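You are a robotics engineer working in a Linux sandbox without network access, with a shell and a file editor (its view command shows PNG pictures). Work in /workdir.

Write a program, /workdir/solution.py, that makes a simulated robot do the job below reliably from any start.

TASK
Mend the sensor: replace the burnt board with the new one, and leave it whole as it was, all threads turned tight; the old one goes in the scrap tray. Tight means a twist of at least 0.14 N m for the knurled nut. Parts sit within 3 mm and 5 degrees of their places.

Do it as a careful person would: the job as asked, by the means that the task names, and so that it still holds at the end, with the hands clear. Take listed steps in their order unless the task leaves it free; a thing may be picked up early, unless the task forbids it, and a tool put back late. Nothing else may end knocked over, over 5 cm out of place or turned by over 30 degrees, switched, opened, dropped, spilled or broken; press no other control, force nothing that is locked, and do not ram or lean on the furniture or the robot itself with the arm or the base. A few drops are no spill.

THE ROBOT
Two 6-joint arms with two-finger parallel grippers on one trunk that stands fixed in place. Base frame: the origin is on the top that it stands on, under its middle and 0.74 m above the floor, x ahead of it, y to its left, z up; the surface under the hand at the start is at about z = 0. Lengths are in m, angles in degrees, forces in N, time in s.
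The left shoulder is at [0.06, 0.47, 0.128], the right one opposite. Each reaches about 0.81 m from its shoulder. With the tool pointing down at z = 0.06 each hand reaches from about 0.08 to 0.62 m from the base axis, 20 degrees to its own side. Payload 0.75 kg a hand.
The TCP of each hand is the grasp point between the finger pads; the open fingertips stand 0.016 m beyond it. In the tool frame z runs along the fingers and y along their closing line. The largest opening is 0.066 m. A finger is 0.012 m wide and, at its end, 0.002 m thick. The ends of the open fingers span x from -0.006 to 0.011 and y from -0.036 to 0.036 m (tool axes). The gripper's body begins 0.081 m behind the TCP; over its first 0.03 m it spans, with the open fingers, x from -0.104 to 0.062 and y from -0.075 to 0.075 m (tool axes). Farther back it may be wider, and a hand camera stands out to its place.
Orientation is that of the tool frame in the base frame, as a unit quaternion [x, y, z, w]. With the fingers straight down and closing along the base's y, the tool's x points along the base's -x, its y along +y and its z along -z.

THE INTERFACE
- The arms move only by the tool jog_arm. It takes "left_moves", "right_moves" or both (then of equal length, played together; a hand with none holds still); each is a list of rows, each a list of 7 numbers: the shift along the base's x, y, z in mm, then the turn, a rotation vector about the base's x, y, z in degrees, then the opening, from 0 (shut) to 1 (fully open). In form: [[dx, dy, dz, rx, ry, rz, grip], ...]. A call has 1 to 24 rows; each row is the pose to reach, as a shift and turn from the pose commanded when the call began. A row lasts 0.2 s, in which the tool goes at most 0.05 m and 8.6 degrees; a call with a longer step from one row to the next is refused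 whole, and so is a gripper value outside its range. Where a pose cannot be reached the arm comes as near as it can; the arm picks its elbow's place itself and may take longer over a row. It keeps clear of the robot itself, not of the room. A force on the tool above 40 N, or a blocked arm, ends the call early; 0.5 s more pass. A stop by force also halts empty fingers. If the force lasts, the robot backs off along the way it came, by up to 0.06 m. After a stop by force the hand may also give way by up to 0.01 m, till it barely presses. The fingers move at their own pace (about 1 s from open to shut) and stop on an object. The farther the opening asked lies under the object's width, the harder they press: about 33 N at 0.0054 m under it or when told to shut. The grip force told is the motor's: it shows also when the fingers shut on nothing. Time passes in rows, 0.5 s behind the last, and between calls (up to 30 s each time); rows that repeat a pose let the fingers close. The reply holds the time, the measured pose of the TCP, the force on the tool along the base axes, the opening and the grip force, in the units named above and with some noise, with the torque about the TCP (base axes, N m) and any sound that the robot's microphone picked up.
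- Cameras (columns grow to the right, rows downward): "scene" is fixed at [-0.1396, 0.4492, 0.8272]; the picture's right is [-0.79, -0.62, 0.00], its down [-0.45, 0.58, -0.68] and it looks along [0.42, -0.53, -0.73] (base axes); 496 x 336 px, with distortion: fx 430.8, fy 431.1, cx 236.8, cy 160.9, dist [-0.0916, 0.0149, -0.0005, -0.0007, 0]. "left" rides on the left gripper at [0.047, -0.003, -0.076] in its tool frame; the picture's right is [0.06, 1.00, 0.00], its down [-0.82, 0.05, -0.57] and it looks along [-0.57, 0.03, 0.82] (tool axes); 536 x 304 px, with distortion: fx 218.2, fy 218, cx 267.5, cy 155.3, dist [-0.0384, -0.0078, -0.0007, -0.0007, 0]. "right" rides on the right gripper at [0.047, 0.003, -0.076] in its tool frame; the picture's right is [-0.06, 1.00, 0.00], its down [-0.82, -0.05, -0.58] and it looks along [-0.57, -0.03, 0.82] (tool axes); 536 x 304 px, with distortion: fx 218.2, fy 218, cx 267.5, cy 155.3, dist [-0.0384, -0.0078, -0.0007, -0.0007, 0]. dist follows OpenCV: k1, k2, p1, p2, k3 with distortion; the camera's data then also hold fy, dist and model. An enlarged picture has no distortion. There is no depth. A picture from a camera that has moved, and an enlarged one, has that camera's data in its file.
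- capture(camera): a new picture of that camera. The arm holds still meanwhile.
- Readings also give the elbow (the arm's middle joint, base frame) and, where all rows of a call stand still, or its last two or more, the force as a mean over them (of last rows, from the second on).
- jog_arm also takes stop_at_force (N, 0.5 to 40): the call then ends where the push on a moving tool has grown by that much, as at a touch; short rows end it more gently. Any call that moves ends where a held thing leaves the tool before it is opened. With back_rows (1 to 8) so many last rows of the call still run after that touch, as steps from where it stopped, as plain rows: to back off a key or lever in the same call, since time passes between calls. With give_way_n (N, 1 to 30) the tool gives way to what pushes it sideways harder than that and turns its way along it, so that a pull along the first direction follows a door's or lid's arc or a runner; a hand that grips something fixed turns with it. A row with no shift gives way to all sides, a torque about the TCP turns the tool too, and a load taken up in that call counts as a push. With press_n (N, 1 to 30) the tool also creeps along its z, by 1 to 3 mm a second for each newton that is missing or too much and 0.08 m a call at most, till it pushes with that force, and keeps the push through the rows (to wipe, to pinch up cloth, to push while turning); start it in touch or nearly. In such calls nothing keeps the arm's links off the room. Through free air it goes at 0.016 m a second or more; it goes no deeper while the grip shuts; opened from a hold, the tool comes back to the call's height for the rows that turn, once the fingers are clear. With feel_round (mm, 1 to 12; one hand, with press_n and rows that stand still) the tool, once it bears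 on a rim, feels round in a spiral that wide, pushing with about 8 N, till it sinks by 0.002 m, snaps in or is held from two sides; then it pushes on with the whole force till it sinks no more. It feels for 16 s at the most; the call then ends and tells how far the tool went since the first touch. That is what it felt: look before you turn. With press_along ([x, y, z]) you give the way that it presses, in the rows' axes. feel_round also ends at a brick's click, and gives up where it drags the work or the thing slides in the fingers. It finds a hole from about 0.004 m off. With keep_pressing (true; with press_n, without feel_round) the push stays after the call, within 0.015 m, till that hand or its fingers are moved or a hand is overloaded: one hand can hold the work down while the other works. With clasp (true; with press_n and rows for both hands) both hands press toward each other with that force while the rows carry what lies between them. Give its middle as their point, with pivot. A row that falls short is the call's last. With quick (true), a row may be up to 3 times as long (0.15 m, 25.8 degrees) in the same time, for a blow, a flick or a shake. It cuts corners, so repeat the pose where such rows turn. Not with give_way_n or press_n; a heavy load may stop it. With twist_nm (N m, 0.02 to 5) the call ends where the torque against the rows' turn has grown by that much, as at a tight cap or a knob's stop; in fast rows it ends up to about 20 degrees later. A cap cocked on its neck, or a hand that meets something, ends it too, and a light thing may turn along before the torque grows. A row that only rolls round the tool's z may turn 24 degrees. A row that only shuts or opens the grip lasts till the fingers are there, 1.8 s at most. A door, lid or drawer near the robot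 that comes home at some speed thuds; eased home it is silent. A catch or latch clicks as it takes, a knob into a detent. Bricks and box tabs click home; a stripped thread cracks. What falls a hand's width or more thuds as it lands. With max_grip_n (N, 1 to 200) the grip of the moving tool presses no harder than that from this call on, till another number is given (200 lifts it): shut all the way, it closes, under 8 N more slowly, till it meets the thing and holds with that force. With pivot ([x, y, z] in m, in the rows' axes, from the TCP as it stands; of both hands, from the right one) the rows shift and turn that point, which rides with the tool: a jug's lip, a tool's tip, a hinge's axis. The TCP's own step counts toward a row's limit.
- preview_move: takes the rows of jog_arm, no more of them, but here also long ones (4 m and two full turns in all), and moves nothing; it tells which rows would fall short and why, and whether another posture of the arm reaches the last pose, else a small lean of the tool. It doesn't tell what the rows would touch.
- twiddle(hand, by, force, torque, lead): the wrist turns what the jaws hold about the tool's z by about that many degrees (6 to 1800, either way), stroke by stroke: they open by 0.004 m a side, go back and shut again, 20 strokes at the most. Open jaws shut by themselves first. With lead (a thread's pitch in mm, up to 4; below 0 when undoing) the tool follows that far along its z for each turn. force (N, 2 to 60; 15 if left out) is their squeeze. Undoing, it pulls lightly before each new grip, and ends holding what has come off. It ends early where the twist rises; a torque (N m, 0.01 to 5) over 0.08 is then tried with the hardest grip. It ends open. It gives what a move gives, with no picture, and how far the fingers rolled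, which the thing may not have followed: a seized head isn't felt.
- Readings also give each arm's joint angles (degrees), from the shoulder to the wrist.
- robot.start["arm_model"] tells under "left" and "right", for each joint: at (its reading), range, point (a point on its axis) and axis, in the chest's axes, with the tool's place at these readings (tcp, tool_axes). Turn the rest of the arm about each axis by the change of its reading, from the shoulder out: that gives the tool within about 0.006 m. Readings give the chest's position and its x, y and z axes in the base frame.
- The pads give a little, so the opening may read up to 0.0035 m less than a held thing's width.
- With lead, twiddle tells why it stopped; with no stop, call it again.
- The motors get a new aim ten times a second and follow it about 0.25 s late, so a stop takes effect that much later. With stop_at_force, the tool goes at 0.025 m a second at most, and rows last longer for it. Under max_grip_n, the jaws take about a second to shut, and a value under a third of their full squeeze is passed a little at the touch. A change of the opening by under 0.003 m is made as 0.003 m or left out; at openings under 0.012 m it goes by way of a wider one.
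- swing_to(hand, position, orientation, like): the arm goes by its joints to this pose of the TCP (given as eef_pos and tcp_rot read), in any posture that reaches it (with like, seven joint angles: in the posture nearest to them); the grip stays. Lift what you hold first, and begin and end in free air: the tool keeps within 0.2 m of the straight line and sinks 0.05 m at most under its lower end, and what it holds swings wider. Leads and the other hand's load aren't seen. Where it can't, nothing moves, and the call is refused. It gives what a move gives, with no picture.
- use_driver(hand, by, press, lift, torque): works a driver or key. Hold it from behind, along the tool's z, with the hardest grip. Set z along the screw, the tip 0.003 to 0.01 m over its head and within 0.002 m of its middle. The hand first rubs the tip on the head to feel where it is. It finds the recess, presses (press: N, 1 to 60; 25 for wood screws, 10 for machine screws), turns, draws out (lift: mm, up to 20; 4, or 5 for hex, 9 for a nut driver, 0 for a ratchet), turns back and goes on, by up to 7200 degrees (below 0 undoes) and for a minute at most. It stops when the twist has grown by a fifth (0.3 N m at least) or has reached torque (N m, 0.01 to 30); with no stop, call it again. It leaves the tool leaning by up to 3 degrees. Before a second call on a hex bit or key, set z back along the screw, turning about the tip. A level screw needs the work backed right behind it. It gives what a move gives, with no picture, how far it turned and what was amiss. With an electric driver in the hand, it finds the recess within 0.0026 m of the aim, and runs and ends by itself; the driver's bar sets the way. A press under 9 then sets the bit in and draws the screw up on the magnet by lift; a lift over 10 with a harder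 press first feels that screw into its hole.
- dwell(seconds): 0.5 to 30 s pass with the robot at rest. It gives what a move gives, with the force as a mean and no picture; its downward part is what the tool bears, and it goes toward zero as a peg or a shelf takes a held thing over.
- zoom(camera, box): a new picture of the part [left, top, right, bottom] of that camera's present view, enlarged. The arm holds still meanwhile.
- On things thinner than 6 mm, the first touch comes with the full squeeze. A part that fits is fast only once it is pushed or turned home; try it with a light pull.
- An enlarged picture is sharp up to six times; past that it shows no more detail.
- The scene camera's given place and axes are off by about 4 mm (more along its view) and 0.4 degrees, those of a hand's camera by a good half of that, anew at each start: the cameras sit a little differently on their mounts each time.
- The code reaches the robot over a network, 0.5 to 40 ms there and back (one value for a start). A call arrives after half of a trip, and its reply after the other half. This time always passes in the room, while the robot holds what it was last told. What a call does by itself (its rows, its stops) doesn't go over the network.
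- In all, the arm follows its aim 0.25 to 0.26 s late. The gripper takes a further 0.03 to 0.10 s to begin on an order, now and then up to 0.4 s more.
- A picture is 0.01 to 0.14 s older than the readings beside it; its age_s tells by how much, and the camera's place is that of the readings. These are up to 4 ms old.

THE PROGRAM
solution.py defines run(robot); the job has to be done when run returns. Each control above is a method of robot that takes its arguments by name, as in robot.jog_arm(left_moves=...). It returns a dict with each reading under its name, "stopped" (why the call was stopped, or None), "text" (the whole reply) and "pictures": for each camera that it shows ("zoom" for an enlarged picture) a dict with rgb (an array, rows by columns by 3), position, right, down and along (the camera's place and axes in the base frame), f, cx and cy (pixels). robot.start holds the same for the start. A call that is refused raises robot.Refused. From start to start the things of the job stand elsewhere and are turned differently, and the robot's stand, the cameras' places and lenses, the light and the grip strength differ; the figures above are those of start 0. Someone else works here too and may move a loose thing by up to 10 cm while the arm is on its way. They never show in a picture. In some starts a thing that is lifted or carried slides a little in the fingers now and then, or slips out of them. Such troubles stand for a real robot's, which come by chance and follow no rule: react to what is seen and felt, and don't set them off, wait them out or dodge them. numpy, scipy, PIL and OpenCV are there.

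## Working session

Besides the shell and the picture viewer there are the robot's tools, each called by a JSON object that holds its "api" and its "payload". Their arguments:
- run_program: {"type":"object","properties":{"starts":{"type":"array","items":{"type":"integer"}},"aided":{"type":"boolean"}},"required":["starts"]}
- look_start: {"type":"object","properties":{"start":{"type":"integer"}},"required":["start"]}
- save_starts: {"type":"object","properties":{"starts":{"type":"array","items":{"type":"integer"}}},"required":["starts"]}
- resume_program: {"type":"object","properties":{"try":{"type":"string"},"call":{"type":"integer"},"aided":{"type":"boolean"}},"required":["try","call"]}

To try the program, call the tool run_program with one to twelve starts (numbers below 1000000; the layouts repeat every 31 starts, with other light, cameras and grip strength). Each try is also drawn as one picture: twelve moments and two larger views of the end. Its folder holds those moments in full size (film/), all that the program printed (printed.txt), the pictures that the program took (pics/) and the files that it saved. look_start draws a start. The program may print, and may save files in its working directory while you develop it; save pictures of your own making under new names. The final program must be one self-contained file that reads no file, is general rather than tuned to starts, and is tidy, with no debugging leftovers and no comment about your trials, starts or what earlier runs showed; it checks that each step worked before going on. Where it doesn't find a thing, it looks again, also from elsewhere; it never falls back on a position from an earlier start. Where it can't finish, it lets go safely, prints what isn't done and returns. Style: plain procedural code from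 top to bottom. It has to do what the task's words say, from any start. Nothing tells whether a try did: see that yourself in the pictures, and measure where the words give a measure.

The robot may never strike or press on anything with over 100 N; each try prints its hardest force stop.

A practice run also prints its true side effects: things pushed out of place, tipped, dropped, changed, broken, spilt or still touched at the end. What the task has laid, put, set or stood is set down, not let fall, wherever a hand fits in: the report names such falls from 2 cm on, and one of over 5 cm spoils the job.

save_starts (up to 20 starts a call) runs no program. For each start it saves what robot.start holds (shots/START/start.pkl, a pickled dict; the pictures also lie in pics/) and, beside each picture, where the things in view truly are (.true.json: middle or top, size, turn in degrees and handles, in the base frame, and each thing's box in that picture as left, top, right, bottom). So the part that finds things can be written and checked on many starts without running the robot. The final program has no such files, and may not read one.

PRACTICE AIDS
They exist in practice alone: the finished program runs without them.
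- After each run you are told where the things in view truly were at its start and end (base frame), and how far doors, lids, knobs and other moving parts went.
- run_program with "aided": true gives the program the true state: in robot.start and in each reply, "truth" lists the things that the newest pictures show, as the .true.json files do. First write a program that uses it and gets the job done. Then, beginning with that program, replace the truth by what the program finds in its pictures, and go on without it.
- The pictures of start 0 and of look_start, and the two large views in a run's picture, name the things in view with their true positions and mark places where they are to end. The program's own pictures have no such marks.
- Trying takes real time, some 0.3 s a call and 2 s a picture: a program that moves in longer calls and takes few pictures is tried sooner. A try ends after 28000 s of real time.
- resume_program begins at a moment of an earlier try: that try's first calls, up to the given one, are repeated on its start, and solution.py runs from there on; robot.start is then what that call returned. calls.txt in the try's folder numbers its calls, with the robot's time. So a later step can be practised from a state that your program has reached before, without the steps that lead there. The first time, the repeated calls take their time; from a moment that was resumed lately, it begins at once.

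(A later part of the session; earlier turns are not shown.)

{"api": "run_program", "payload": {"starts": [2495,2791,2796,2797,2804,2808,2811,2812,2813,2814,2815,2819], "aided": true}}

```text
start 2495: the program ran to its end; ended at 1248 s after 1140 calls; force stops 0; side effects: none; picture: runs/051_start2495/film.png
truly, at the start (base frame, m): sensor base middle [0.296, 0.03, 0.041], turned -59.0 degrees; board middle [0.312, 0.327, 0.008], turned -97.0 degrees; lamp frame middle [0.296, 0.03, 0.036], turned -59.0 degrees; acrylic window middle [0.296, 0.03, 0.047], turned -59.0 degrees; gel carrier middle [0.296, 0.03, 0.06], turned -59.0 degrees; sensor bezel middle [0.296, 0.03, 0.063], turned -59.0 degrees; knurled nut middle [0.276, 0.062, 0.073], turned -59.0 degrees; knurled nut middle [0.315, -0.003, 0.073], turned -59.0 degrees; burnt board middle [0.296, 0.03, 0.028], turned -59.0 degrees; scrap top [0.303, -0.148, 0.004], turned -82.0 degrees; scrap tray middle [0.303, -0.148, 0.013], turned -82.0 degrees; touch sensor leaflet middle [0.539, 0.007, 0.133], turned -105.0 degrees; backdrop cloth middle [0.324, 0.508, 0.02], its own corners [[0.223, 0.583, 0.005], [0.269, 0.487, 0.001], [0.374, 0.417, 0.001], [0.364, 0.628, 0.001]], 28% lying open
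truly, at the end (base frame, m): sensor base middle [0.293, 0.031, 0.041], turned -61.0 degrees; board middle [0.293, 0.03, 0.027], turned -61.0 degrees; lamp frame middle [0.294, 0.03, 0.036], turned -61.0 degrees; acrylic window middle [0.293, 0.03, 0.047], turned -61.0 degrees; gel carrier middle [0.293, 0.03, 0.06], turned -62.0 degrees; sensor bezel middle [0.293, 0.03, 0.063], turned -62.0 degrees; knurled nut middle [0.275, 0.064, 0.073], turned -124.0 degrees; knurled nut middle [0.311, -0.003, 0.073], turned -145.0 degrees; burnt board middle [0.304, -0.147, 0.012], turned -82.0 degrees; scrap top [0.303, -0.148, 0.004], turned -82.0 degrees; backdrop cloth middle [0.324, 0.508, 0.02], its own corners [[0.223, 0.583, 0.005], [0.269, 0.487, 0.001], [0.374, 0.417, 0.001], [0.364, 0.628, 0.001]], 28% lying open; scrap tray middle [0.303, -0.148, 0.013], turned -82.0 degrees
Trying again: the bezel slipped from the fingers
Trying again: the fingers met something on their way down
Trying again: the fingers did not get the gel carrier
Trying again: the fingers did not get the gel carrier
Trying again: the fingers met something on their way down
Trying again: the fingers met something on their way down
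The sensor is mended, both nuts are tight and the burnt board is in the scrap tray.

start 2791: the program ran to its end; ended at 1077 s after 930 calls; force stops 0; side effects: none; picture: runs/051_start2791/film.png
truly, at the start (base frame, m): sensor base middle [0.231, 0.063, 0.041], turned -71.0 degrees; board middle [0.298, 0.328, 0.008], turned -87.0 degrees; lamp frame middle [0.231, 0.063, 0.036], turned -71.0 degrees; acrylic window middle [0.231, 0.063, 0.047], turned -71.0 degrees; gel carrier middle [0.231, 0.063, 0.06], turned -71.0 degrees; sensor bezel middle [0.231, 0.063, 0.063], turned -71.0 degrees; knurled nut middle [0.218, 0.099, 0.073], turned -71.0 degrees; knurled nut middle [0.243, 0.027, 0.073], turned -71.0 degrees; burnt board middle [0.231, 0.063, 0.028], turned -71.0 degrees; scrap top [0.286, -0.177, 0.004], turned -111.0 degrees; scrap tray middle [0.286, -0.177, 0.013], turned -111.0 degrees; touch sensor leaflet middle [0.563, -0.038, 0.133], turned -81.0 degrees; backdrop cloth middle [0.324, 0.508, 0.02], its own corners [[0.223, 0.583, 0.005], [0.269, 0.487, 0.001], [0.374, 0.417, 0.001], [0.364, 0.628, 0.001]], 28% lying open
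truly, at the end (base frame, m): sensor base middle [0.23, 0.063, 0.041], turned -71.0 degrees; board middle [0.231, 0.063, 0.027], turned -71.0 degrees; lamp frame middle [0.231, 0.063, 0.036], turned -71.0 degrees; acrylic window middle [0.23, 0.062, 0.047], turned -71.0 degrees; gel carrier middle [0.23, 0.063, 0.06], turned -71.0 degrees; sensor bezel middle [0.229, 0.064, 0.063], turned -71.0 degrees; knurled nut middle [0.218, 0.099, 0.073], turned -136.0 degrees; knurled nut middle [0.243, 0.027, 0.073], turned -134.0 degrees; burnt board middle [0.285, -0.176, 0.012], turned -111.0 degrees; scrap top [0.283, -0.176, 0.004], turned -111.0 degrees; backdrop cloth middle [0.324, 0.508, 0.02], its own corners [[0.223, 0.583, 0.005], [0.269, 0.487, 0.001], [0.374, 0.417, 0.001], [0.364, 0.628, 0.001]], 28% lying open; scrap tray middle [0.283, -0.176, 0.013], turned -111.0 degrees
The sensor is mended, both nuts are tight and the burnt board is in the scrap tray.

start 2796: the program ran to its end; ended at 1059 s after 919 calls; force stops 0; side effects: none; picture: runs/051_start2796/film.png
truly, at the start (base frame, m): sensor base middle [0.159, -0.037, 0.041], turned -143.0 degrees; board middle [0.304, 0.295, 0.008], turned -92.0 degrees; lamp frame middle [0.159, -0.037, 0.036], turned -143.0 degrees; acrylic window middle [0.159, -0.037, 0.047], turned -143.0 degrees; gel carrier middle [0.159, -0.037, 0.06], turned -143.0 degrees; sensor bezel middle [0.159, -0.037, 0.063], turned -143.0 degrees; knurled nut middle [0.189, -0.014, 0.073], turned -143.0 degrees; knurled nut middle [0.128, -0.06, 0.073], turned -143.0 degrees; burnt board middle [0.159, -0.037, 0.028], turned -143.0 degrees; scrap top [0.334, -0.193, 0.004], turned -60.0 degrees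; touch sensor leaflet middle [0.547, 0.061, 0.133], turned -92.0 degrees; scrap tray middle [0.334, -0.193, 0.013], turned -60.0 degrees
truly, at the end (base frame, m): sensor base middle [0.159, -0.039, 0.041], turned -143.0 degrees; board middle [0.158, -0.039, 0.027], turned -143.0 degrees; lamp frame middle [0.158, -0.039, 0.036], turned -143.0 degrees; acrylic window middle [0.159, -0.038, 0.047], turned -143.0 degrees; gel carrier middle [0.159, -0.039, 0.06], turned -143.0 degrees; sensor bezel middle [0.159, -0.039, 0.063], turned -143.0 degrees; knurled nut middle [0.189, -0.016, 0.073], turned 109.0 degrees; knurled nut middle [0.129, -0.062, 0.073], turned 107.0 degrees; burnt board middle [0.334, -0.193, 0.012], turned -59.0 degrees; scrap top [0.334, -0.193, 0.004], turned -60.0 degrees; backdrop cloth middle [0.324, 0.508, 0.02], its own corners [[0.223, 0.583, 0.005], [0.269, 0.487, 0.001], [0.374, 0.417, 0.001], [0.364, 0.628, 0.001]], 28% lying open; scrap tray middle [0.334, -0.193, 0.013], turned -60.0 degrees
The sensor is mended, both nuts are tight and the burnt board is in the scrap tray.

start 2797: the program ran to its end; ended at 1117 s after 1000 calls; force stops 0; side effects: none; picture: runs/051_start2797/film.png
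truly, at the start (base frame, m): sensor base middle [0.329, 0.032, 0.041], turned -89.0 degrees; board middle [0.319, 0.279, 0.008], turned -88.0 degrees; lamp frame middle [0.329, 0.032, 0.036], turned -89.0 degrees; acrylic window middle [0.329, 0.032, 0.047], turned -89.0 degrees; gel carrier middle [0.329, 0.032, 0.06], turned -89.0 degrees; sensor bezel middle [0.329, 0.032, 0.063], turned -89.0 degrees; knurled nut middle [0.329, 0.07, 0.073], turned -89.0 degrees; knurled nut middle [0.33, -0.006, 0.073], turned -89.0 degrees; burnt board middle [0.329, 0.032, 0.028], turned -89.0 degrees; scrap top [0.286, -0.228, 0.004], turned -104.0 degrees; scrap tray middle [0.286, -0.228, 0.013], turned -104.0 degrees; touch sensor leaflet middle [0.557, 0.003, 0.133], turned -76.0 degrees; backdrop cloth middle [0.324, 0.458, 0.02], its own corners [[0.223, 0.533, 0.005], [0.269, 0.437, 0.001], [0.374, 0.367, 0.001], [0.364, 0.578, 0.001]], 28% lying open
truly, at the end (base frame, m): sensor base middle [0.328, 0.032, 0.041], turned -90.0 degrees; board middle [0.327, 0.032, 0.027], turned -90.0 degrees; lamp frame middle [0.327, 0.032, 0.036], turned -90.0 degrees; acrylic window middle [0.328, 0.031, 0.047], turned -90.0 degrees; gel carrier middle [0.327, 0.032, 0.06], turned -90.0 degrees; sensor bezel middle [0.327, 0.033, 0.063], turned -90.0 degrees; knurled nut middle [0.328, 0.07, 0.073], turned -171.0 degrees; knurled nut middle [0.327, -0.006, 0.073], turned -169.0 degrees; burnt board middle [0.287, -0.228, 0.012], turned -104.0 degrees; scrap top [0.286, -0.228, 0.004], turned -104.0 degrees; backdrop cloth middle [0.324, 0.458, 0.02], its own corners [[0.223, 0.533, 0.005], [0.269, 0.437, 0.001], [0.374, 0.367, 0.001], [0.364, 0.578, 0.001]], 28% lying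 open; scrap tray middle [0.286, -0.228, 0.013], turned -104.0 degrees
The sensor is mended, both nuts are tight and the burnt board is in the scrap tray.

start 2804: the program ran to its end; ended at 1040 s after 891 calls; force stops 0; side effects: none; picture: runs/051_start2804/film.png
truly, at the start (base frame, m): sensor base middle [0.135, -0.045, 0.041], turned -103.0 degrees; board middle [0.292, 0.282, 0.008], turned -94.0 degrees; lamp frame middle [0.135, -0.045, 0.036], turned -103.0 degrees; acrylic window middle [0.135, -0.045, 0.047], turned -103.0 degrees; gel carrier middle [0.135, -0.045, 0.06], turned -103.0 degrees; sensor bezel middle [0.135, -0.045, 0.063], turned -103.0 degrees; knurled nut middle [0.144, -0.008, 0.073], turned -103.0 degrees; knurled nut middle [0.127, -0.082, 0.073], turned -103.0 degrees; burnt board middle [0.135, -0.045, 0.028], turned -103.0 degrees; scrap top [0.296, -0.206, 0.004], turned -107.0 degrees; touch sensor leaflet middle [0.518, 0.016, 0.133], turned -96.0 degrees; scrap tray middle [0.296, -0.206, 0.013], turned -107.0 degrees
truly, at the end (base frame, m): sensor base middle [0.135, -0.046, 0.041], turned -103.0 degrees; board middle [0.135, -0.046, 0.027], turned -103.0 degrees; lamp frame middle [0.136, -0.046, 0.036], turned -103.0 degrees; acrylic window middle [0.135, -0.045, 0.047], turned -103.0 degrees; gel carrier middle [0.135, -0.045, 0.06], turned -103.0 degrees; sensor bezel middle [0.135, -0.045, 0.063], turned -103.0 degrees; knurled nut middle [0.144, -0.008, 0.073], turned -178.0 degrees; knurled nut middle [0.126, -0.083, 0.073], turned -168.0 degrees; burnt board middle [0.299, -0.205, 0.012], turned -106.0 degrees; scrap top [0.3, -0.206, 0.004], turned -106.0 degrees; backdrop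 cloth middle [0.324, 0.508, 0.02], its own corners [[0.223, 0.583, 0.005], [0.269, 0.487, 0.001], [0.374, 0.417, 0.001], [0.364, 0.628, 0.001]], 28% lying open; scrap tray middle [0.3, -0.206, 0.013], turned -106.0 degrees
The sensor is mended, both nuts are tight and the burnt board is in the scrap tray.

start 2808: the program ran to its end; ended at 1151 s after 992 calls; force stops 0; side effects: none; picture: runs/051_start2808/film.png
truly, at the start (base frame, m): sensor base middle [0.175, -0.043, 0.041], turned -134.0 degrees; board middle [0.332, 0.199, 0.008], turned -97.0 degrees; lamp frame middle [0.175, -0.043, 0.036], turned -134.0 degrees; acrylic window middle [0.175, -0.043, 0.047], turned -134.0 degrees; gel carrier middle [0.175, -0.043, 0.06], turned -134.0 degrees; sensor bezel middle [0.175, -0.043, 0.063], turned -134.0 degrees; knurled nut middle [0.201, -0.016, 0.073], turned -134.0 degrees; burnt board middle [0.175, -0.043, 0.028], turned -134.0 degrees; scrap top [0.274, -0.241, 0.004], turned -80.0 degrees; scrap tray middle [0.274, -0.241, 0.013], turned -80.0 degrees; touch sensor leaflet middle [0.563, -0.003, 0.133], turned -105.0 degrees
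truly, at the end (base frame, m): sensor base middle [0.176, -0.048, 0.041], turned -134.0 degrees; board middle [0.175, -0.047, 0.027], turned -134.0 degrees; lamp frame middle [0.175, -0.048, 0.036], turned -134.0 degrees; acrylic window middle [0.176, -0.048, 0.047], turned -134.0 degrees; gel carrier middle [0.175, -0.048, 0.06], turned -134.0 degrees; sensor bezel middle [0.176, -0.048, 0.063], turned -134.0 degrees; knurled nut middle [0.202, -0.021, 0.073], turned 117.0 degrees; burnt board middle [0.274, -0.24, 0.012], turned -80.0 degrees; scrap top [0.275, -0.241, 0.004], turned -80.0 degrees; backdrop cloth middle [0.324, 0.458, 0.02], its own corners [[0.223, 0.533, 0.005], [0.269, 0.437, 0.001], [0.374, 0.367, 0.001], [0.364, 0.578, 0.001]], 28% lying open; scrap tray middle [0.275, -0.241, 0.013], turned -80.0 degrees
The sensor is mended, both nuts are tight and the burnt board is in the scrap tray.

start 2811: the program ran to its end; ended at 1080 s after 918 calls; force stops 0; side effects: none; picture: runs/051_start2811/film.png
truly, at the start (base frame, m): sensor base middle [0.181, 0.034, 0.041], turned -140.0 degrees; board middle [0.332, 0.323, 0.008], turned -88.0 degrees; lamp frame middle [0.181, 0.034, 0.036], turned -140.0 degrees; acrylic window middle [0.181, 0.034, 0.047], turned -140.0 degrees; gel carrier middle [0.181, 0.034, 0.06], turned -140.0 degrees; sensor bezel middle [0.181, 0.034, 0.063], turned -140.0 degrees; knurled nut middle [0.21, 0.058, 0.073], turned -140.0 degrees; knurled nut middle [0.152, 0.009, 0.073], turned -140.0 degrees; burnt board middle [0.181, 0.034, 0.028], turned -140.0 degrees; scrap top [0.301, -0.14, 0.004], turned -93.0 degrees; scrap tray middle [0.301, -0.14, 0.013], turned -93.0 degrees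; touch sensor leaflet middle [0.545, -0.027, 0.133], turned -76.0 degrees; backdrop cloth middle [0.324, 0.508, 0.02], its own corners [[0.223, 0.583, 0.005], [0.269, 0.487, 0.001], [0.374, 0.417, 0.001], [0.364, 0.628, 0.001]], 28% lying open
truly, at the end (base frame, m): sensor base middle [0.181, 0.033, 0.041], turned -141.0 degrees; board middle [0.181, 0.033, 0.027], turned -141.0 degrees; lamp frame middle [0.18, 0.033, 0.036], turned -141.0 degrees; acrylic window middle [0.18, 0.033, 0.047], turned -141.0 degrees; gel carrier middle [0.18, 0.032, 0.06], turned -141.0 degrees; sensor bezel middle [0.18, 0.032, 0.063], turned -141.0 degrees; knurled nut middle [0.21, 0.057, 0.073], turned 94.0 degrees; knurled nut middle [0.151, 0.009, 0.073], turned 98.0 degrees; burnt board middle [0.3, -0.141, 0.012], turned -94.0 degrees; scrap top [0.301, -0.14, 0.004], turned -93.0 degrees; backdrop cloth middle [0.324, 0.508, 0.02], its own corners [[0.223, 0.583, 0.005], [0.269, 0.487, 0.001], [0.374, 0.417, 0.001], [0.364, 0.628, 0.001]], 28% lying open; scrap tray middle [0.301, -0.14, 0.013], turned -93.0 degrees
Trying again: the fingers did not get the window
The sensor is mended, both nuts are tight and the burnt board is in the scrap tray.

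start 2812: the program ran to its end; ended at 1063 s after 906 calls; force stops 0; side effects: none; picture: runs/051_start2812/film.png
truly, at the start (base frame, m): sensor base middle [0.195, -0.071, 0.041], turned -93.0 degrees; board middle [0.308, 0.287, 0.008], turned -91.0 degrees; lamp frame middle [0.195, -0.071, 0.036], turned -93.0 degrees; acrylic window middle [0.195, -0.071, 0.047], turned -93.0 degrees; gel carrier middle [0.195, -0.071, 0.06], turned -93.0 degrees; sensor bezel middle [0.195, -0.071, 0.063], turned -93.0 degrees; knurled nut middle [0.197, -0.033, 0.073], turned -93.0 degrees; knurled nut middle [0.193, -0.108, 0.073], turned -93.0 degrees; burnt board middle [0.195, -0.071, 0.028], turned -93.0 degrees; scrap top [0.327, -0.144, 0.004], turned -83.0 degrees; scrap tray middle [0.327, -0.144, 0.013], turned -83.0 degrees; touch sensor leaflet middle [0.547, -0.029, 0.133], turned -103.0 degrees
truly, at the end (base frame, m): sensor base middle [0.195, -0.071, 0.041], turned -93.0 degrees; board middle [0.194, -0.072, 0.027], turned -93.0 degrees; lamp frame middle [0.195, -0.071, 0.036], turned -93.0 degrees; acrylic window middle [0.195, -0.071, 0.047], turned -93.0 degrees; gel carrier middle [0.195, -0.071, 0.06], turned -93.0 degrees; sensor bezel middle [0.195, -0.071, 0.063], turned -93.0 degrees; knurled nut middle [0.197, -0.033, 0.073], turned -142.0 degrees; knurled nut middle [0.193, -0.109, 0.073], turned -132.0 degrees; burnt board middle [0.327, -0.153, 0.012], turned -83.0 degrees; scrap top [0.327, -0.154, 0.004], turned -83.0 degrees; backdrop cloth middle [0.324, 0.508, 0.02], its own corners [[0.223, 0.583, 0.005], [0.269, 0.487, 0.001], [0.374, 0.417, 0.001], [0.364, 0.628, 0.001]], 28% lying open; scrap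 tray middle [0.327, -0.154, 0.013], turned -83.0 degrees
Trying again: the fingers met something on their way down
The sensor is mended, both nuts are tight and the burnt board is in the scrap tray.

start 2813: the program ran to its end; ended at 1322 s after 1171 calls; force stops 0; side effects: none; picture: runs/051_start2813/film.png
truly, at the start (base frame, m): sensor base middle [0.359, 0.052, 0.041], turned -98.0 degrees; board middle [0.324, 0.235, 0.008], turned -97.0 degrees; lamp frame middle [0.359, 0.052, 0.036], turned -98.0 degrees; acrylic window middle [0.359, 0.052, 0.047], turned -98.0 degrees; gel carrier middle [0.359, 0.052, 0.06], turned -98.0 degrees; sensor bezel middle [0.359, 0.052, 0.063], turned -98.0 degrees; knurled nut middle [0.365, 0.089, 0.073], turned -98.0 degrees; knurled nut middle [0.354, 0.014, 0.073], turned -98.0 degrees; burnt board middle [0.359, 0.052, 0.028], turned -98.0 degrees; scrap top [0.331, -0.285, 0.004], turned -78.0 degrees; touch sensor leaflet middle [0.534, 0.041, 0.133], turned -93.0 degrees; scrap tray middle [0.331, -0.285, 0.013], turned -78.0 degrees; backdrop cloth middle [0.324, 0.458, 0.02], its own corners [[0.223, 0.533, 0.005], [0.269, 0.437, 0.001], [0.374, 0.367, 0.001], [0.364, 0.578, 0.001]], 28% lying open
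truly, at the end (base frame, m): sensor base middle [0.354, 0.053, 0.041], turned -103.0 degrees; board middle [0.354, 0.052, 0.027], turned -103.0 degrees; lamp frame middle [0.354, 0.053, 0.036], turned -103.0 degrees; acrylic window middle [0.354, 0.052, 0.047], turned -103.0 degrees; gel carrier middle [0.354, 0.052, 0.06], turned -103.0 degrees; sensor bezel middle [0.353, 0.053, 0.063], turned -103.0 degrees; knurled nut middle [0.362, 0.09, 0.073], turned 145.0 degrees; knurled nut middle [0.345, 0.016, 0.073], turned 129.0 degrees; burnt board middle [0.331, -0.284, 0.012], turned -78.0 degrees; scrap top [0.331, -0.285, 0.004], turned -78.0 degrees; backdrop cloth middle [0.324, 0.458, 0.02], its own corners [[0.223, 0.533, 0.005], [0.269, 0.437, 0.001], [0.374, 0.367, 0.001], [0.364, 0.578, 0.001]], 28% lying open; scrap tray middle [0.331, -0.285, 0.013], turned -78.0 degrees
Trying again: the sensor is not to be seen
Trying again: the sensor no longer stands where it did
Trying again: the sensor no longer stands where it did
Trying again: the sensor no longer stands where it did
The sensor is mended, both nuts are tight and the burnt board is in the scrap tray.

start 2814: the program ran to its end; ended at 1332 s after 1136 calls; force stops 1, the hardest at 40 N; side effects: none; picture: runs/051_start2814/film.png
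truly, at the start (base frame, m): sensor base middle [0.16, 0.079, 0.041], turned -118.0 degrees; board middle [0.287, 0.242, 0.008], turned -98.0 degrees; lamp frame middle [0.16, 0.079, 0.036], turned -118.0 degrees; acrylic window middle [0.16, 0.079, 0.047], turned -118.0 degrees; gel carrier middle [0.16, 0.079, 0.06], turned -118.0 degrees; sensor bezel middle [0.16, 0.079, 0.063], turned -118.0 degrees; knurled nut middle [0.178, 0.113, 0.073], turned -118.0 degrees; knurled nut middle [0.142, 0.046, 0.073], turned -118.0 degrees; burnt board middle [0.16, 0.079, 0.028], turned -118.0 degrees; scrap top [0.319, -0.107, 0.004], turned -81.0 degrees; scrap tray middle [0.319, -0.107, 0.013], turned -81.0 degrees; touch sensor leaflet middle [0.552, 0.149, 0.133], turned -88.0 degrees; backdrop cloth middle [0.324, 0.508, 0.02], its own corners [[0.223, 0.583, 0.005], [0.269, 0.487, 0.001], [0.374, 0.417, 0.001], [0.364, 0.628, 0.001]], 28% lying open
truly, at the end (base frame, m): sensor base middle [0.156, 0.085, 0.041], turned -113.0 degrees; board middle [0.156, 0.085, 0.027], turned -114.0 degrees; lamp frame middle [0.155, 0.084, 0.036], turned -114.0 degrees; acrylic window middle [0.155, 0.084, 0.047], turned -114.0 degrees; gel carrier middle [0.156, 0.084, 0.06], turned -114.0 degrees; sensor bezel middle [0.156, 0.084, 0.063], turned -114.0 degrees; knurled nut middle [0.171, 0.119, 0.073], turned 130.0 degrees; knurled nut middle [0.141, 0.05, 0.073], turned 115.0 degrees; burnt board middle [0.32, -0.106, 0.012], turned 99.0 degrees; scrap top [0.319, -0.107, 0.004], turned -81.0 degrees; backdrop cloth middle [0.324, 0.508, 0.02], its own corners [[0.223, 0.583, 0.005], [0.269, 0.487, 0.001], [0.374, 0.417, 0.001], [0.364, 0.628, 0.001]], 28% lying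 open
Trying again: the gel carrier slipped from the fingers
Trying again: the fingers did not get the gel carrier
Trying again: the fingers met something on their way down
Trying again: the fingers met something on their way down
Trying again: the fingers met something on their way down
Trying again: the left arm was stopped on its way
Trying again: the lamp frame slipped from the fingers
Trying again: the burnt board slipped from the fingers
Trying again: the fingers did not get the gel carrier
The sensor is mended, both nuts are tight and the burnt board is in the scrap tray.

start 2815: the program ran to its end; ended at 1157 s after 995 calls; force stops 0; side effects: none; picture: runs/051_start2815/film.png
truly, at the start (base frame, m): sensor base middle [0.136, -0.071, 0.041], turned -126.0 degrees; board middle [0.309, 0.211, 0.008], turned -95.0 degrees; lamp frame middle [0.136, -0.071, 0.036], turned -126.0 degrees; acrylic window middle [0.136, -0.071, 0.047], turned -126.0 degrees; gel carrier middle [0.136, -0.071, 0.06], turned -126.0 degrees; sensor bezel middle [0.136, -0.071, 0.063], turned -126.0 degrees; knurled nut middle [0.158, -0.04, 0.073], turned -126.0 degrees; knurled nut middle [0.114, -0.102, 0.073], turned -126.0 degrees; burnt board middle [0.136, -0.071, 0.028], turned -126.0 degrees; scrap top [0.293, -0.248, 0.004], turned -88.0 degrees; backdrop cloth middle [0.324, 0.408, 0.02], its own corners [[0.223, 0.483, 0.005], [0.269, 0.387, 0.001], [0.374, 0.317, 0.001], [0.364, 0.528, 0.001]], 28% lying open; scrap tray middle [0.293, -0.248, 0.013], turned -88.0 degrees
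truly, at the end (base frame, m): sensor base middle [0.136, -0.071, 0.041], turned -126.0 degrees; board middle [0.137, -0.072, 0.027], turned -126.0 degrees; lamp frame middle [0.136, -0.071, 0.036], turned -126.0 degrees; acrylic window middle [0.136, -0.071, 0.047], turned -126.0 degrees; gel carrier middle [0.136, -0.07, 0.06], turned -126.0 degrees; sensor bezel middle [0.136, -0.071, 0.063], turned -126.0 degrees; knurled nut middle [0.159, -0.041, 0.073], turned 178.0 degrees; knurled nut middle [0.114, -0.102, 0.073], turned 136.0 degrees; burnt board middle [0.293, -0.247, 0.012], turned -88.0 degrees; scrap top [0.293, -0.248, 0.004], turned -88.0 degrees; backdrop cloth middle [0.324, 0.408, 0.02], its own corners [[0.223, 0.483, 0.005], [0.269, 0.387, 0.001], [0.374, 0.317, 0.001], [0.364, 0.528, 0.001]], 28% lying open; scrap tray middle [0.293, -0.248, 0.013], turned -88.0 degrees
Trying again: the fingers did not get the new board
The sensor is mended, both nuts are tight and the burnt board is in the scrap tray.

start 2819: the program ran to its end; ended at 1134 s after 1002 calls; force stops 0; side effects: none; picture: runs/051_start2819/film.png
truly, at the start (base frame, m): sensor base middle [0.221, 0.038, 0.041], turned -93.0 degrees; board middle [0.309, 0.316, 0.008], turned -85.0 degrees; lamp frame middle [0.221, 0.038, 0.036], turned -93.0 degrees; acrylic window middle [0.221, 0.038, 0.047], turned -93.0 degrees; gel carrier middle [0.221, 0.038, 0.06], turned -93.0 degrees; sensor bezel middle [0.221, 0.038, 0.063], turned -93.0 degrees; knurled nut middle [0.224, 0.076, 0.073], turned -93.0 degrees; knurled nut middle [0.219, 0.0, 0.073], turned -93.0 degrees; burnt board middle [0.221, 0.038, 0.028], turned -93.0 degrees; scrap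 top [0.331, -0.131, 0.004], turned -107.0 degrees; scrap tray middle [0.331, -0.131, 0.013], turned -107.0 degrees; touch sensor leaflet middle [0.549, 0.121, 0.133], turned -85.0 degrees; backdrop cloth middle [0.324, 0.508, 0.02], its own corners [[0.223, 0.583, 0.005], [0.269, 0.487, 0.001], [0.374, 0.417, 0.001], [0.364, 0.628, 0.001]], 28% lying open
truly, at the end (base frame, m): sensor base middle [0.222, 0.038, 0.041], turned -92.0 degrees; board middle [0.222, 0.038, 0.027], turned -92.0 degrees; lamp frame middle [0.222, 0.038, 0.036], turned -92.0 degrees; acrylic window middle [0.222, 0.038, 0.047], turned -92.0 degrees; gel carrier middle [0.221, 0.038, 0.06], turned -92.0 degrees; sensor bezel middle [0.221, 0.038, 0.063], turned -93.0 degrees; knurled nut middle [0.223, 0.076, 0.073], turned 171.0 degrees; knurled nut middle [0.22, 0.0, 0.073], turned -178.0 degrees; burnt board middle [0.332, -0.13, 0.012], turned -107.0 degrees; scrap top [0.331, -0.131, 0.004], turned -107.0 degrees; backdrop cloth middle [0.324, 0.508, 0.02], its own corners [[0.223, 0.583, 0.005], [0.269, 0.487, 0.001], [0.374, 0.417, 0.001], [0.364, 0.628, 0.001]], 28% lying open; scrap tray middle [0.331, -0.131, 0.013], turned -107.0 degrees
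The sensor is mended, both nuts are tight and the burnt board is in the scrap tray.
```

```bash
cd /workdir; grep -n -E "STEP|PRINT" runs/051_start2814/log.txt | cut -c1-140; awk '/STEP 4 /,/STEP 5 /' runs/051_start2814/log.txt | grep -v "   rec" | cut -c1-210 | head -120
```

```text
1:[0 0] STEP 0 get_bearings sensor
28:[52 74] STEP 1 advance near nut table
94:[149 206] STEP 2 advance far nut table
171:[268 355] STEP 3 advance bezel table
188:[292 381] STEP 4 advance gel carrier table
199:[305 396] PRINT Trying again: the gel carrier slipped from the fingers
215:[323 411] PRINT Trying again: the fingers did not get the gel carrier
241:[344 432] PRINT Trying again: the fingers met something on their way down
260:[361 448] PRINT Trying again: the fingers met something on their way down
280:[381 468] PRINT Trying again: the fingers met something on their way down
299:[397 483] PRINT Trying again: the left arm was stopped on its way
327:[434 522] STEP 5 advance window table
343:[456 549] STEP 6 advance lamp frame table
353:[471 567] PRINT Trying again: the lamp frame slipped from the fingers
376:[502 598] STEP 7 advance burnt board scrap tray
387:[521 623] PRINT Trying again: the burnt board slipped from the fingers
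426:[589 724] STEP 8 advance new board sensor
455:[621 760] STEP 9 advance lamp frame sensor
484:[653 794] STEP 10 advance window sensor
521:[695 838] STEP 11 advance gel carrier sensor
529:[705 849] PRINT Trying again: the fingers did not get the gel carrier
568:[748 892] STEP 12 advance bezel sensor
606:[790 930] STEP 13 fasten near nut
729:[953 1121] STEP 14 fasten far nut
831:[1097 1293] STEP 15 fasten near nut
862:[1132 1324] PRINT The sensor is mended, both nuts are tight and the burnt board is in the scrap tray.
[292 381] STEP 4 advance gel carrier table
[296 385]  located left sensor (149.4 78.3 0.5 61.1) [(160, 79, 0, -118.0, 0)] {} 4
[297 385]  spot gel carrier (340.0 110.0 127.9)
[297 385]   down (148.5 76.6 70.0) open 66
[299 387]   settle True (-0.5 -1.3 3.5 -0.3 -0.3 -0.0)
[300 388]   go z54 (-0.7 -0.6 -0.6 -0.5 0.1 0.1) F(0.6 -1.3 3.7) Tz-0.05 w66.1 
[300 388]   settle True (-0.7 -0.6 -0.6 -0.5 0.1 0.1)
[302 391]   shut gel carrier (147.6 75.5 69.3) F(1.0 -1.8 1.2) Tz-0.10 w42.9 
[303 393]   go z90 (0.7 -1.1 -3.0 -0.1 -0.1 0.4) F(0.5 0.0 -6.4) Tz0.06 w42.9 
[305 396] PRINT Trying again: the gel carrier slipped from the fingers
[311 400]  located left sensor (149.2 78.3 1.0 61.0) [(160, 79, 0, -118.0, 0)] {} 3
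[316 405]  located left gel carrier (255.0 92.8 3.0 100.7) [(262, 95, 0, -78.0, 25)]  3
[317 405]  spot gel carrier (340.0 90.0 111.4)
[317 405]   down (255.3 90.8 21.5) open 66
[318 406]   settle True (-1.2 0.8 2.4 -0.1 0.1 0.1)
[319 408]   go z6 (-1.2 -0.5 0.9 -0.1 0.0 -0.2) F(0.0 -1.8 3.3) Tz0.01 w65.5 
[321 409]   settle True (0.8 0.3 -0.4 0.3 -0.1 0.1)
[323 411] PRINT Trying again: the fingers did not get the gel carrier
[331 420]  located left sensor (149.5 78.3 0.7 61.0) [(160, 79, 0, -118.0, 0)] {} 3
[336 425]  askew gel carrier (252.4 92.4 9.3 -26.3 -0.0) [(258, 94, 0, -83.0, 27)]
[336 425]  located left gel carrier (252.4 92.4 9.3 95.9) [(258, 94, 0, -83.0, 27)]  3
[340 427]  askew gel carrier (252.7 92.3 9.6 -26.4 -0.0) [(258, 94, 0, -83.0, 27)]
[340 427]  located left gel carrier (252.7 92.3 9.6 95.9) [(258, 94, 0, -83.0, 27)]  3
[341 427]  spot gel carrier (340.0 110.0 127.9)
[341 427]   down (247.0 67.6 26.2) open 55
[343 430]   settle True (-0.9 -0.6 2.7 -0.3 0.3 -0.2)
[344 432]   go z10 (2.9 -4.3 8.7 -1.0 -0.7 -0.5) F(-0.6 -1.6 17.3) Tz0.15 w53.9 
[344 432] PRINT Trying again: the fingers met something on their way down
[352 440]  located left sensor (149.6 78.9 -0.0 61.1) [(160, 79, 0, -118.0, 0)] {} 3
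[357 444]  askew gel carrier (253.0 92.1 9.6 -26.5 -0.1) [(258, 93, 0, -83.0, 27)]
[357 444]  located left gel carrier (253.0 92.1 9.6 96.6) [(258, 93, 0, -83.0, 27)]  3
[358 444]  spot gel carrier (340.0 110.0 127.9)
[358 444]   down (247.5 67.3 26.1) open 55
[360 447]   settle True (-0.5 -0.1 2.8 0.2 0.1 -0.1)
[361 448]   go z10 (2.1 -4.0 9.3 -1.1 -0.9 -0.3) F(0.9 -3.6 12.5) Tz0.25 w53.6 
[361 448] PRINT Trying again: the fingers met something on their way down
[369 457]  located left sensor (149.3 78.5 0.3 61.1) [(160, 79, 0, -118.0, 0)] {} 3
[374 461]  askew gel carrier (252.9 91.5 9.3 -26.1 0.1) [(258, 93, 0, -82.0, 26)]
[374 461]  located left gel carrier (252.9 91.5 9.3 97.1) [(258, 93, 0, -82.0, 26)]  3
[375 461]  spot gel carrier (340.0 110.0 127.9)
[375 461]   down (245.1 88.5 25.9) open 53
[376 463]   go z30 (2.3 -2.9 5.2 -0.7 0.1 0.2) F(3.2 -7.3 11.2) Tz0.11 w52.2 
[380 466]   settle False (0.4 -2.1 8.3 -0.9 -0.0 0.7)
[381 468]   go z10 (2.0 -6.1 16.6 -2.0 -1.0 -1.0) F(1.9 -4.5 33.0) Tz0.43 w50.8 
[381 468] PRINT Trying again: the fingers met something on their way down
[384 472]   go z105 (-5.0 6.5 -17.6 3.9 1.2 -1.5) F(0.8 -1.2 -5.7) Tz-0.11 w61.8 
[390 476]  located left sensor (148.7 79.6 0.2 62.6) [(159, 81, 0, -117.0, 0)] {} 3
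[395 481]  askew gel carrier (252.9 91.9 9.4 -26.2 0.0) [(258, 93, 0, -82.0, 26)]
[395 481]  located left gel carrier (252.9 91.9 9.4 97.1) [(258, 93, 0, -82.0, 26)]  3
[396 481]  spot gel carrier (340.0 110.0 127.9)
[396 481]   down (242.4 110.8 26.0) open 55
[397 483]   go z30 (7.5 -2.4 9.6 -0.2 2.1 1.2) F(0.2 1.7 0.6) Tz-0.02 w54.2 stopped in row 5 (left hand): the force on the tool passed its limit at 40 N (the readings
[397 483] PRINT Trying again: the left arm was stopped on its way
[405 491]  located left sensor (149.0 80.1 0.4 62.7) [(159, 81, 0, -117.0, 0)] {} 3
[410 495]  askew gel carrier (252.9 91.5 9.4 -26.2 0.0) [(258, 93, 0, -82.0, 26)]
[410 495]  located left gel carrier (252.9 91.5 9.4 97.1) [(258, 93, 0, -82.0, 26)]  3
[411 495]  spot gel carrier (340.0 110.0 127.9)
[411 495]   down (247.7 66.7 26.0) open 55
[413 498]   settle True (-1.1 0.1 2.4 -0.1 0.5 -0.2)
[414 499]   go z10 (4.0 -1.2 3.8 -0.8 -0.6 0.3) F(1.5 -3.9 6.7) Tz0.20 w54.2 
[419 503]   settle False (3.0 -0.3 1.4 -1.0 0.3 1.3)
[421 505]   shut gel carrier (244.6 65.9 26.2) F(6.6 -7.5 5.9) Tz0.13 w43.2 
[422 509]   go z89 (-15.9 0.2 -13.9 2.6 1.3 -2.8) F(0.4 -1.0 -6.1) Tz-0.05 w43.2 
[423 510]   go z105 (-14.8 -1.0 -14.1 2.7 1.3 -3.2) F(-0.2 -0.6 -5.1) Tz-0.10 w43.2 
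[426 513]   grasp True (23.4 -0.6 -19.3 0.3 1.3 -2.2) [(349, 110, 42, -54.0, 3)] [(156, 84, 0, -113.0, 0)]
[428 516]   go z1 (0.6 -0.2 0.3 -0.2 -0.0 -0.1) F(1.3 -2.6 4.1) Tz-0.02 w43.2 
[434 522]  located left gel carrier (343.0 111.5 -1.2 128.1) [(352, 114, 0, -51.0, 0)]  3
[434 522] STEP 5 advance window table
```

View /workdir/runs/051_start2814/film.png

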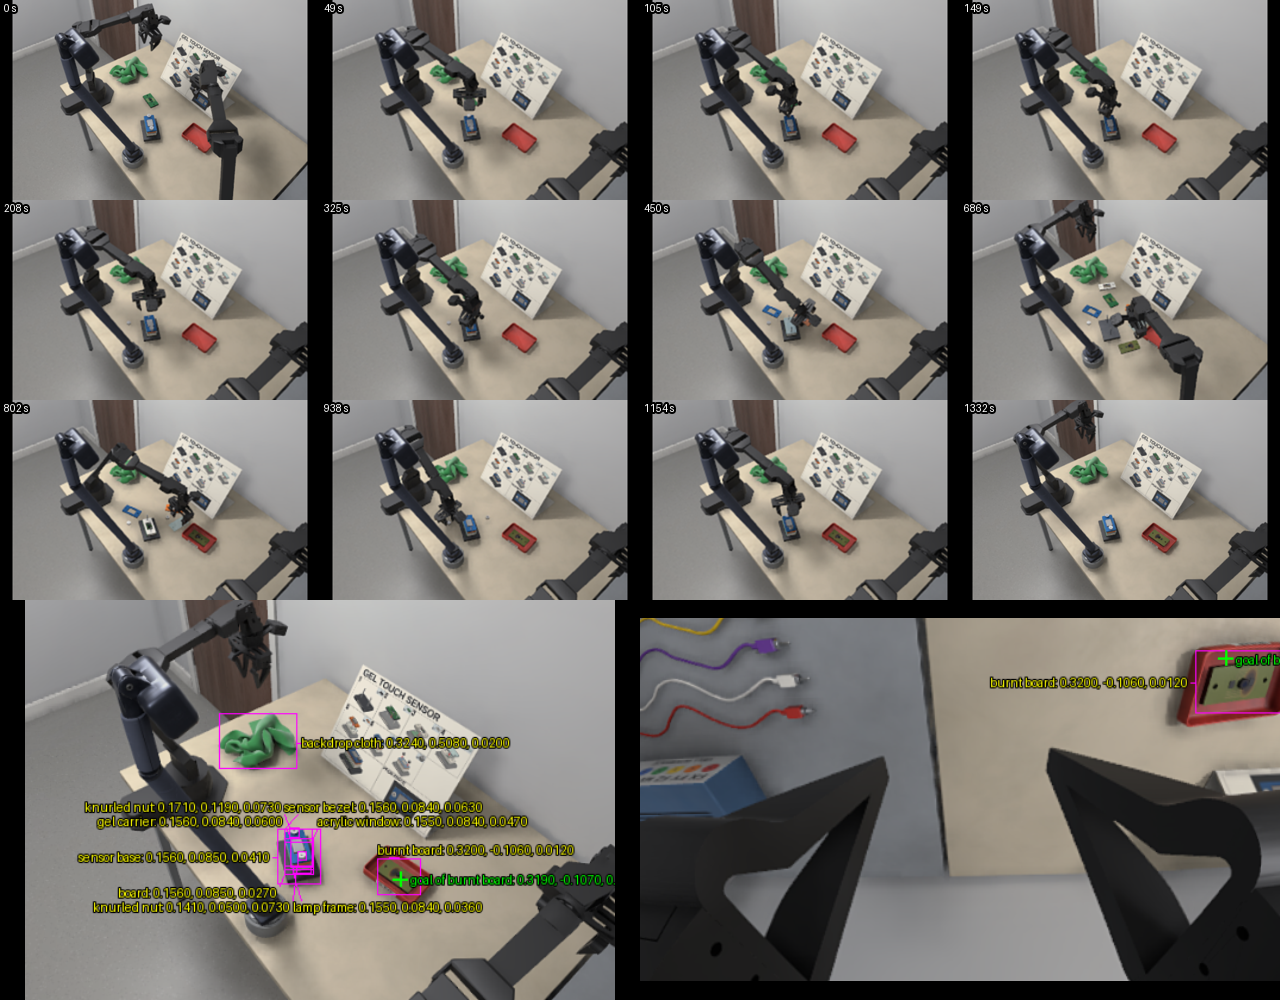

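```bash
cd /workdir && grep -n -E "STEP|PRINT" runs/051_start2495/log.txt | cut -c1-140; awk '/STEP 3 /,/STEP 5 /' runs/051_start2495/log.txt | grep -v "   rec" | cut -c1-200 | head -100
```

```text
1:[0 0] STEP 0 get_bearings sensor
31:[53 73] STEP 1 advance near nut table
103:[157 211] STEP 2 advance far nut table
189:[301 375] STEP 3 advance bezel table
200:[317 391] PRINT Trying again: the bezel slipped from the fingers
221:[336 406] PRINT Trying again: the fingers met something on their way down
236:[349 416] STEP 4 advance gel carrier table
245:[358 424] PRINT Trying again: the fingers did not get the gel carrier
261:[378 438] PRINT Trying again: the fingers did not get the gel carrier
284:[412 471] STEP 5 advance window table
300:[439 497] STEP 6 advance lamp frame table
316:[466 524] STEP 7 advance burnt board scrap tray
362:[535 600] STEP 8 advance new board sensor
392:[572 642] STEP 9 advance lamp frame sensor
430:[620 686] STEP 10 advance window sensor
459:[656 719] STEP 11 advance gel carrier sensor
488:[694 752] STEP 12 advance bezel sensor
499:[703 760] PRINT Trying again: the fingers met something on their way down
517:[719 775] PRINT Trying again: the fingers met something on their way down
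557:[761 812] STEP 13 fasten near nut
659:[915 1004] STEP 14 fasten far nut
780:[1100 1208] STEP 15 fasten near nut
811:[1136 1240] PRINT The sensor is mended, both nuts are tight and the burnt board is in the scrap tray.
[301 375] STEP 3 advance bezel table
[305 378]  located left sensor (298.2 31.5 -2.2 121.0) [(296, 30, 0, -59.0, 0)] {} 5
[306 378]  spot bezel (310.0 190.0 131.8)
[306 378]   down (299.2 29.8 74.8) open 66
[308 379]   settle True (0.8 -1.2 2.9 -0.0 -0.4 0.1)
[309 381]   go z59 (0.1 2.6 -0.0 -0.2 0.1 0.3) F(1.0 -1.7 3.3) Tz0.00 w65.8 
[312 383]   settle True (0.5 0.5 -0.6 -0.4 0.3 -0.1)
[314 386]   shut bezel (298.8 31.2 71.5) F(2.3 -4.5 -0.4) Tz0.00 w49.1 
[315 388]   go z87 (-0.3 1.5 -6.3 0.7 0.4 0.1) F(0.9 -2.0 -5.6) Tz0.00 w49.1 
[317 391] PRINT Trying again: the bezel slipped from the fingers
[323 394]  located left sensor (297.8 31.9 -0.9 120.9) [(296, 30, 0, -59.0, 0)] {} 4
[328 399]    cand [('0.72', '(303.8 137.9)')]
[332 402]  askew bezel (306.4 137.2 -1.0 0.0 0.0) [(303, 136, 0, -41.0, 0)]
[332 402]  located left bezel (306.4 137.2 -1.0 139.2) [(303, 136, 0, -41.0, 0)]  4
[333 402]  spot bezel (170.0 130.0 107.9)
[333 402]   down (307.9 135.9 17.0) open 66
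[335 404]   settle True (-0.3 -0.4 2.6 -0.3 0.0 -0.2)
[336 406]   go z1 (0.4 -0.6 6.2 -0.2 -0.4 -1.5) F(-1.6 5.3 12.6) Tz-0.32 w65.5 
[336 406] PRINT Trying again: the fingers met something on their way down
[344 413]  located left sensor (298.0 31.0 -1.2 120.7) [(296, 30, 0, -59.0, 0)] {} 4
[349 416]  askew bezel (306.0 137.0 -1.0 0.0 0.0) [(303, 136, 0, -41.0, 0)]
[349 416]  located left bezel (306.0 137.0 -1.0 139.1) [(303, 136, 0, -41.0, 0)]  4
[349 416] STEP 4 advance gel carrier table
[353 419]  located left sensor (297.8 31.5 -1.3 120.7) [(296, 30, 0, -59.0, 0)] {} 4
[354 419]  spot gel carrier (170.0 130.0 107.9)
[354 419]   down (298.8 29.8 68.2) open 53
[355 420]   settle True (-0.0 -0.1 1.9 0.3 0.1 -0.2)
[356 422]   go z52 (-0.2 -0.0 -1.0 -0.1 -0.1 -0.1) F(0.7 -1.0 3.1) Tz-0.01 w53.0 
[356 422]   settle True (-0.2 -0.0 -1.0 -0.1 -0.1 -0.1)
[358 424] PRINT Trying again: the fingers did not get the gel carrier
[366 430]  located left sensor (297.7 31.3 -2.1 120.8) [(296, 30, 0, -59.0, 0)] {} 4
[370 432]  located left sensor (297.9 31.2 -1.0 120.7) [(296, 30, 0, -59.0, 0)] {} 4
[371 432]  spot gel carrier (170.0 130.0 107.9)
[371 432]   down (287.7 48.4 68.5) open 55
[372 433]   settle True (1.4 0.5 3.1 -0.2 -0.1 -0.1)
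[373 434]   go z52 (-1.6 1.8 0.7 -0.1 -0.2 -0.1) F(1.6 0.2 2.9) Tz-0.03 w54.9 
[376 437]   settle True (0.0 -0.1 0.1 -0.6 -0.7 -0.1)
[378 438] PRINT Trying again: the fingers did not get the gel carrier
[386 445]  located left sensor (297.8 31.6 -0.6 120.7) [(296, 30, 0, -59.0, 0)] {} 4
[390 448]  located left sensor (297.5 31.9 -0.3 120.9) [(296, 30, 0, -59.0, 0)] {} 4
[391 448]  spot gel carrier (170.0 130.0 107.9)
[391 448]   down (309.8 11.3 69.2) open 55
[393 450]   settle True (-0.2 -0.1 1.4 0.5 0.2 0.2)
[394 451]   go z53 (0.7 -1.5 3.2 -0.3 0.0 -0.1) F(0.3 -1.9 2.8) Tz0.02 w54.9 
[397 453]   settle True (0.6 -0.4 -0.8 -0.4 0.3 0.0)
[399 455]   shut gel carrier (311.6 9.9 69.1) F(3.6 -6.7 0.9) Tz0.02 w42.9 
[400 458]   go z90 (0.5 -1.1 -5.9 0.6 0.5 -0.0) F(1.1 -2.7 -3.9) Tz-0.02 w42.9 
[404 461]   grasp True (25.8 0.0 -16.6 -0.4 -0.9 0.2) [(167, 128, 41, -71.0, 0)] [(296, 30, 0, -59.0, 0)]
[406 464]   go z0 (-1.1 -0.9 1.5 -0.2 -0.0 -0.1) F(0.7 0.6 12.0) Tz-0.04 w42.9 
[412 471]  located left gel carrier (166.6 132.0 -0.0 107.8) [(165, 126, 0, -72.0, 0)]  3
[412 471] STEP 5 advance window table
```

```bash
cd /workdir && grep -n -E "STEP|PRINT" runs/051_start2813/log.txt | cut -c1-140; grep -B7 "PRINT Trying again: the sensor no" runs/051_start2813/log.txt | cut -c1-200
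```

```text
1:[0 0] STEP 0 get_bearings sensor
14:[23 29] PRINT Trying again: the sensor is not to be seen
40:[75 111] STEP 1 advance near nut table
108:[179 248] STEP 2 advance far nut table
179:[303 396] STEP 3 advance bezel table
195:[329 421] STEP 4 advance gel carrier table
211:[352 445] STEP 5 advance window table
229:[375 470] STEP 6 advance lamp frame table
246:[398 495] STEP 7 advance burnt board scrap tray
296:[468 575] STEP 8 advance new board sensor
325:[501 612] STEP 9 advance lamp frame sensor
370:[562 668] STEP 10 advance window sensor
400:[594 698] STEP 11 advance gel carrier sensor
415:[608 712] PRINT Trying again: the sensor no longer stands where it did
441:[639 744] PRINT Trying again: the sensor no longer stands where it did
470:[671 776] PRINT Trying again: the sensor no longer stands where it did
515:[719 822] STEP 12 advance bezel sensor
544:[753 853] STEP 13 fasten near nut
663:[916 1051] STEP 14 fasten far nut
802:[1138 1290] STEP 15 fasten near nut
829:[1167 1316] PRINT The sensor is mended, both nuts are tight and the burnt board is in the scrap tray.
[601 705]   go z3 (-0.3 0.5 -0.5 -0.2 -0.1 -0.1) F(1.1 -1.9 4.5) Tz-0.01 w65.9 
[601 705]   settle True (-0.3 0.5 -0.5 -0.2 -0.1 -0.1)
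[603 707]   shut gel carrier (221.5 229.6 18.2) F(0.5 1.0 0.8) Tz0.06 w42.9 
[604 709]   go z17 (0.8 -2.1 -0.8 -0.5 -0.3 -0.1) F(-0.1 -0.4 -5.3) Tz0.04 w42.9 
[606 710]    rec 0.91 n227 (-0.1 0.0 0.3 -0.5 0.0 0.2) tilt 0.9
[606 710]   grasp True (1.8 0.0 -17.7 -0.3 -0.3 0.1) [(220, 226, 103, -56.0, 1)] [(359, 52, 0, -98.0, 0)]
[608 712]    rec 0.62 n306 (0.5 4.5 -2.7 -0.3 1.6 -0.1) tilt 1.7
[608 712] PRINT Trying again: the sensor no longer stands where it did
--
[631 736]   go z3 (-0.3 1.4 0.9 0.2 0.0 0.0) F(1.0 -1.0 3.0) Tz0.00 w65.9 
[632 737]   settle True (-0.2 0.1 0.2 -0.1 -0.2 -0.0)
[634 740]   shut gel carrier (203.4 238.9 19.1) F(1.7 -1.9 0.3) Tz0.07 w42.9 
[635 741]   go z18 (0.4 -1.8 1.6 -0.1 -0.1 0.1) F(0.7 -0.4 -6.3) Tz0.04 w42.9 
[637 742]    rec 0.91 n227 (-0.0 0.1 0.7 -0.1 0.1 0.0) tilt 0.5
[637 742]   grasp True (1.8 0.1 -18.3 0.2 -0.2 0.0) [(203, 235, 105, -58.0, 0)] [(359, 52, 0, -98.0, 0)]
[639 744]    rec 0.64 n345 (-0.9 5.4 -1.6 -0.7 1.9 -0.3) tilt 2.0
[639 744] PRINT Trying again: the sensor no longer stands where it did
--
[664 769]   settle True (0.9 -0.2 -0.7 -0.3 0.0 -0.1)
[666 772]   shut gel carrier (204.9 237.4 18.5) F(1.9 -2.2 -0.3) Tz0.06 w42.9 
[667 773]   go z17 (0.7 0.0 1.0 -0.5 -0.3 -0.2) F(-0.8 0.7 -6.1) Tz0.09 w42.9 
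[669 774]    rec 0.90 n202 (-0.2 0.1 0.5 -0.2 -0.0 -0.1) tilt 0.6
[669 774]   grasp True (3.0 0.1 -17.9 -0.1 -0.5 0.1) [(206, 237, 104, -59.0, 1)] [(359, 52, 0, -98.0, 0)]
[670 776]   go z116 (-5.4 -1.4 -5.9 0.8 0.2 -0.1) F(-2.9 7.3 -2.0) Tz0.00 w42.9 
[671 776]    rec 0.48 n351 (0.7 -0.1 1.3 -1.2 0.6 -0.1) tilt 1.3
[671 776] PRINT Trying again: the sensor no longer stands where it did
```

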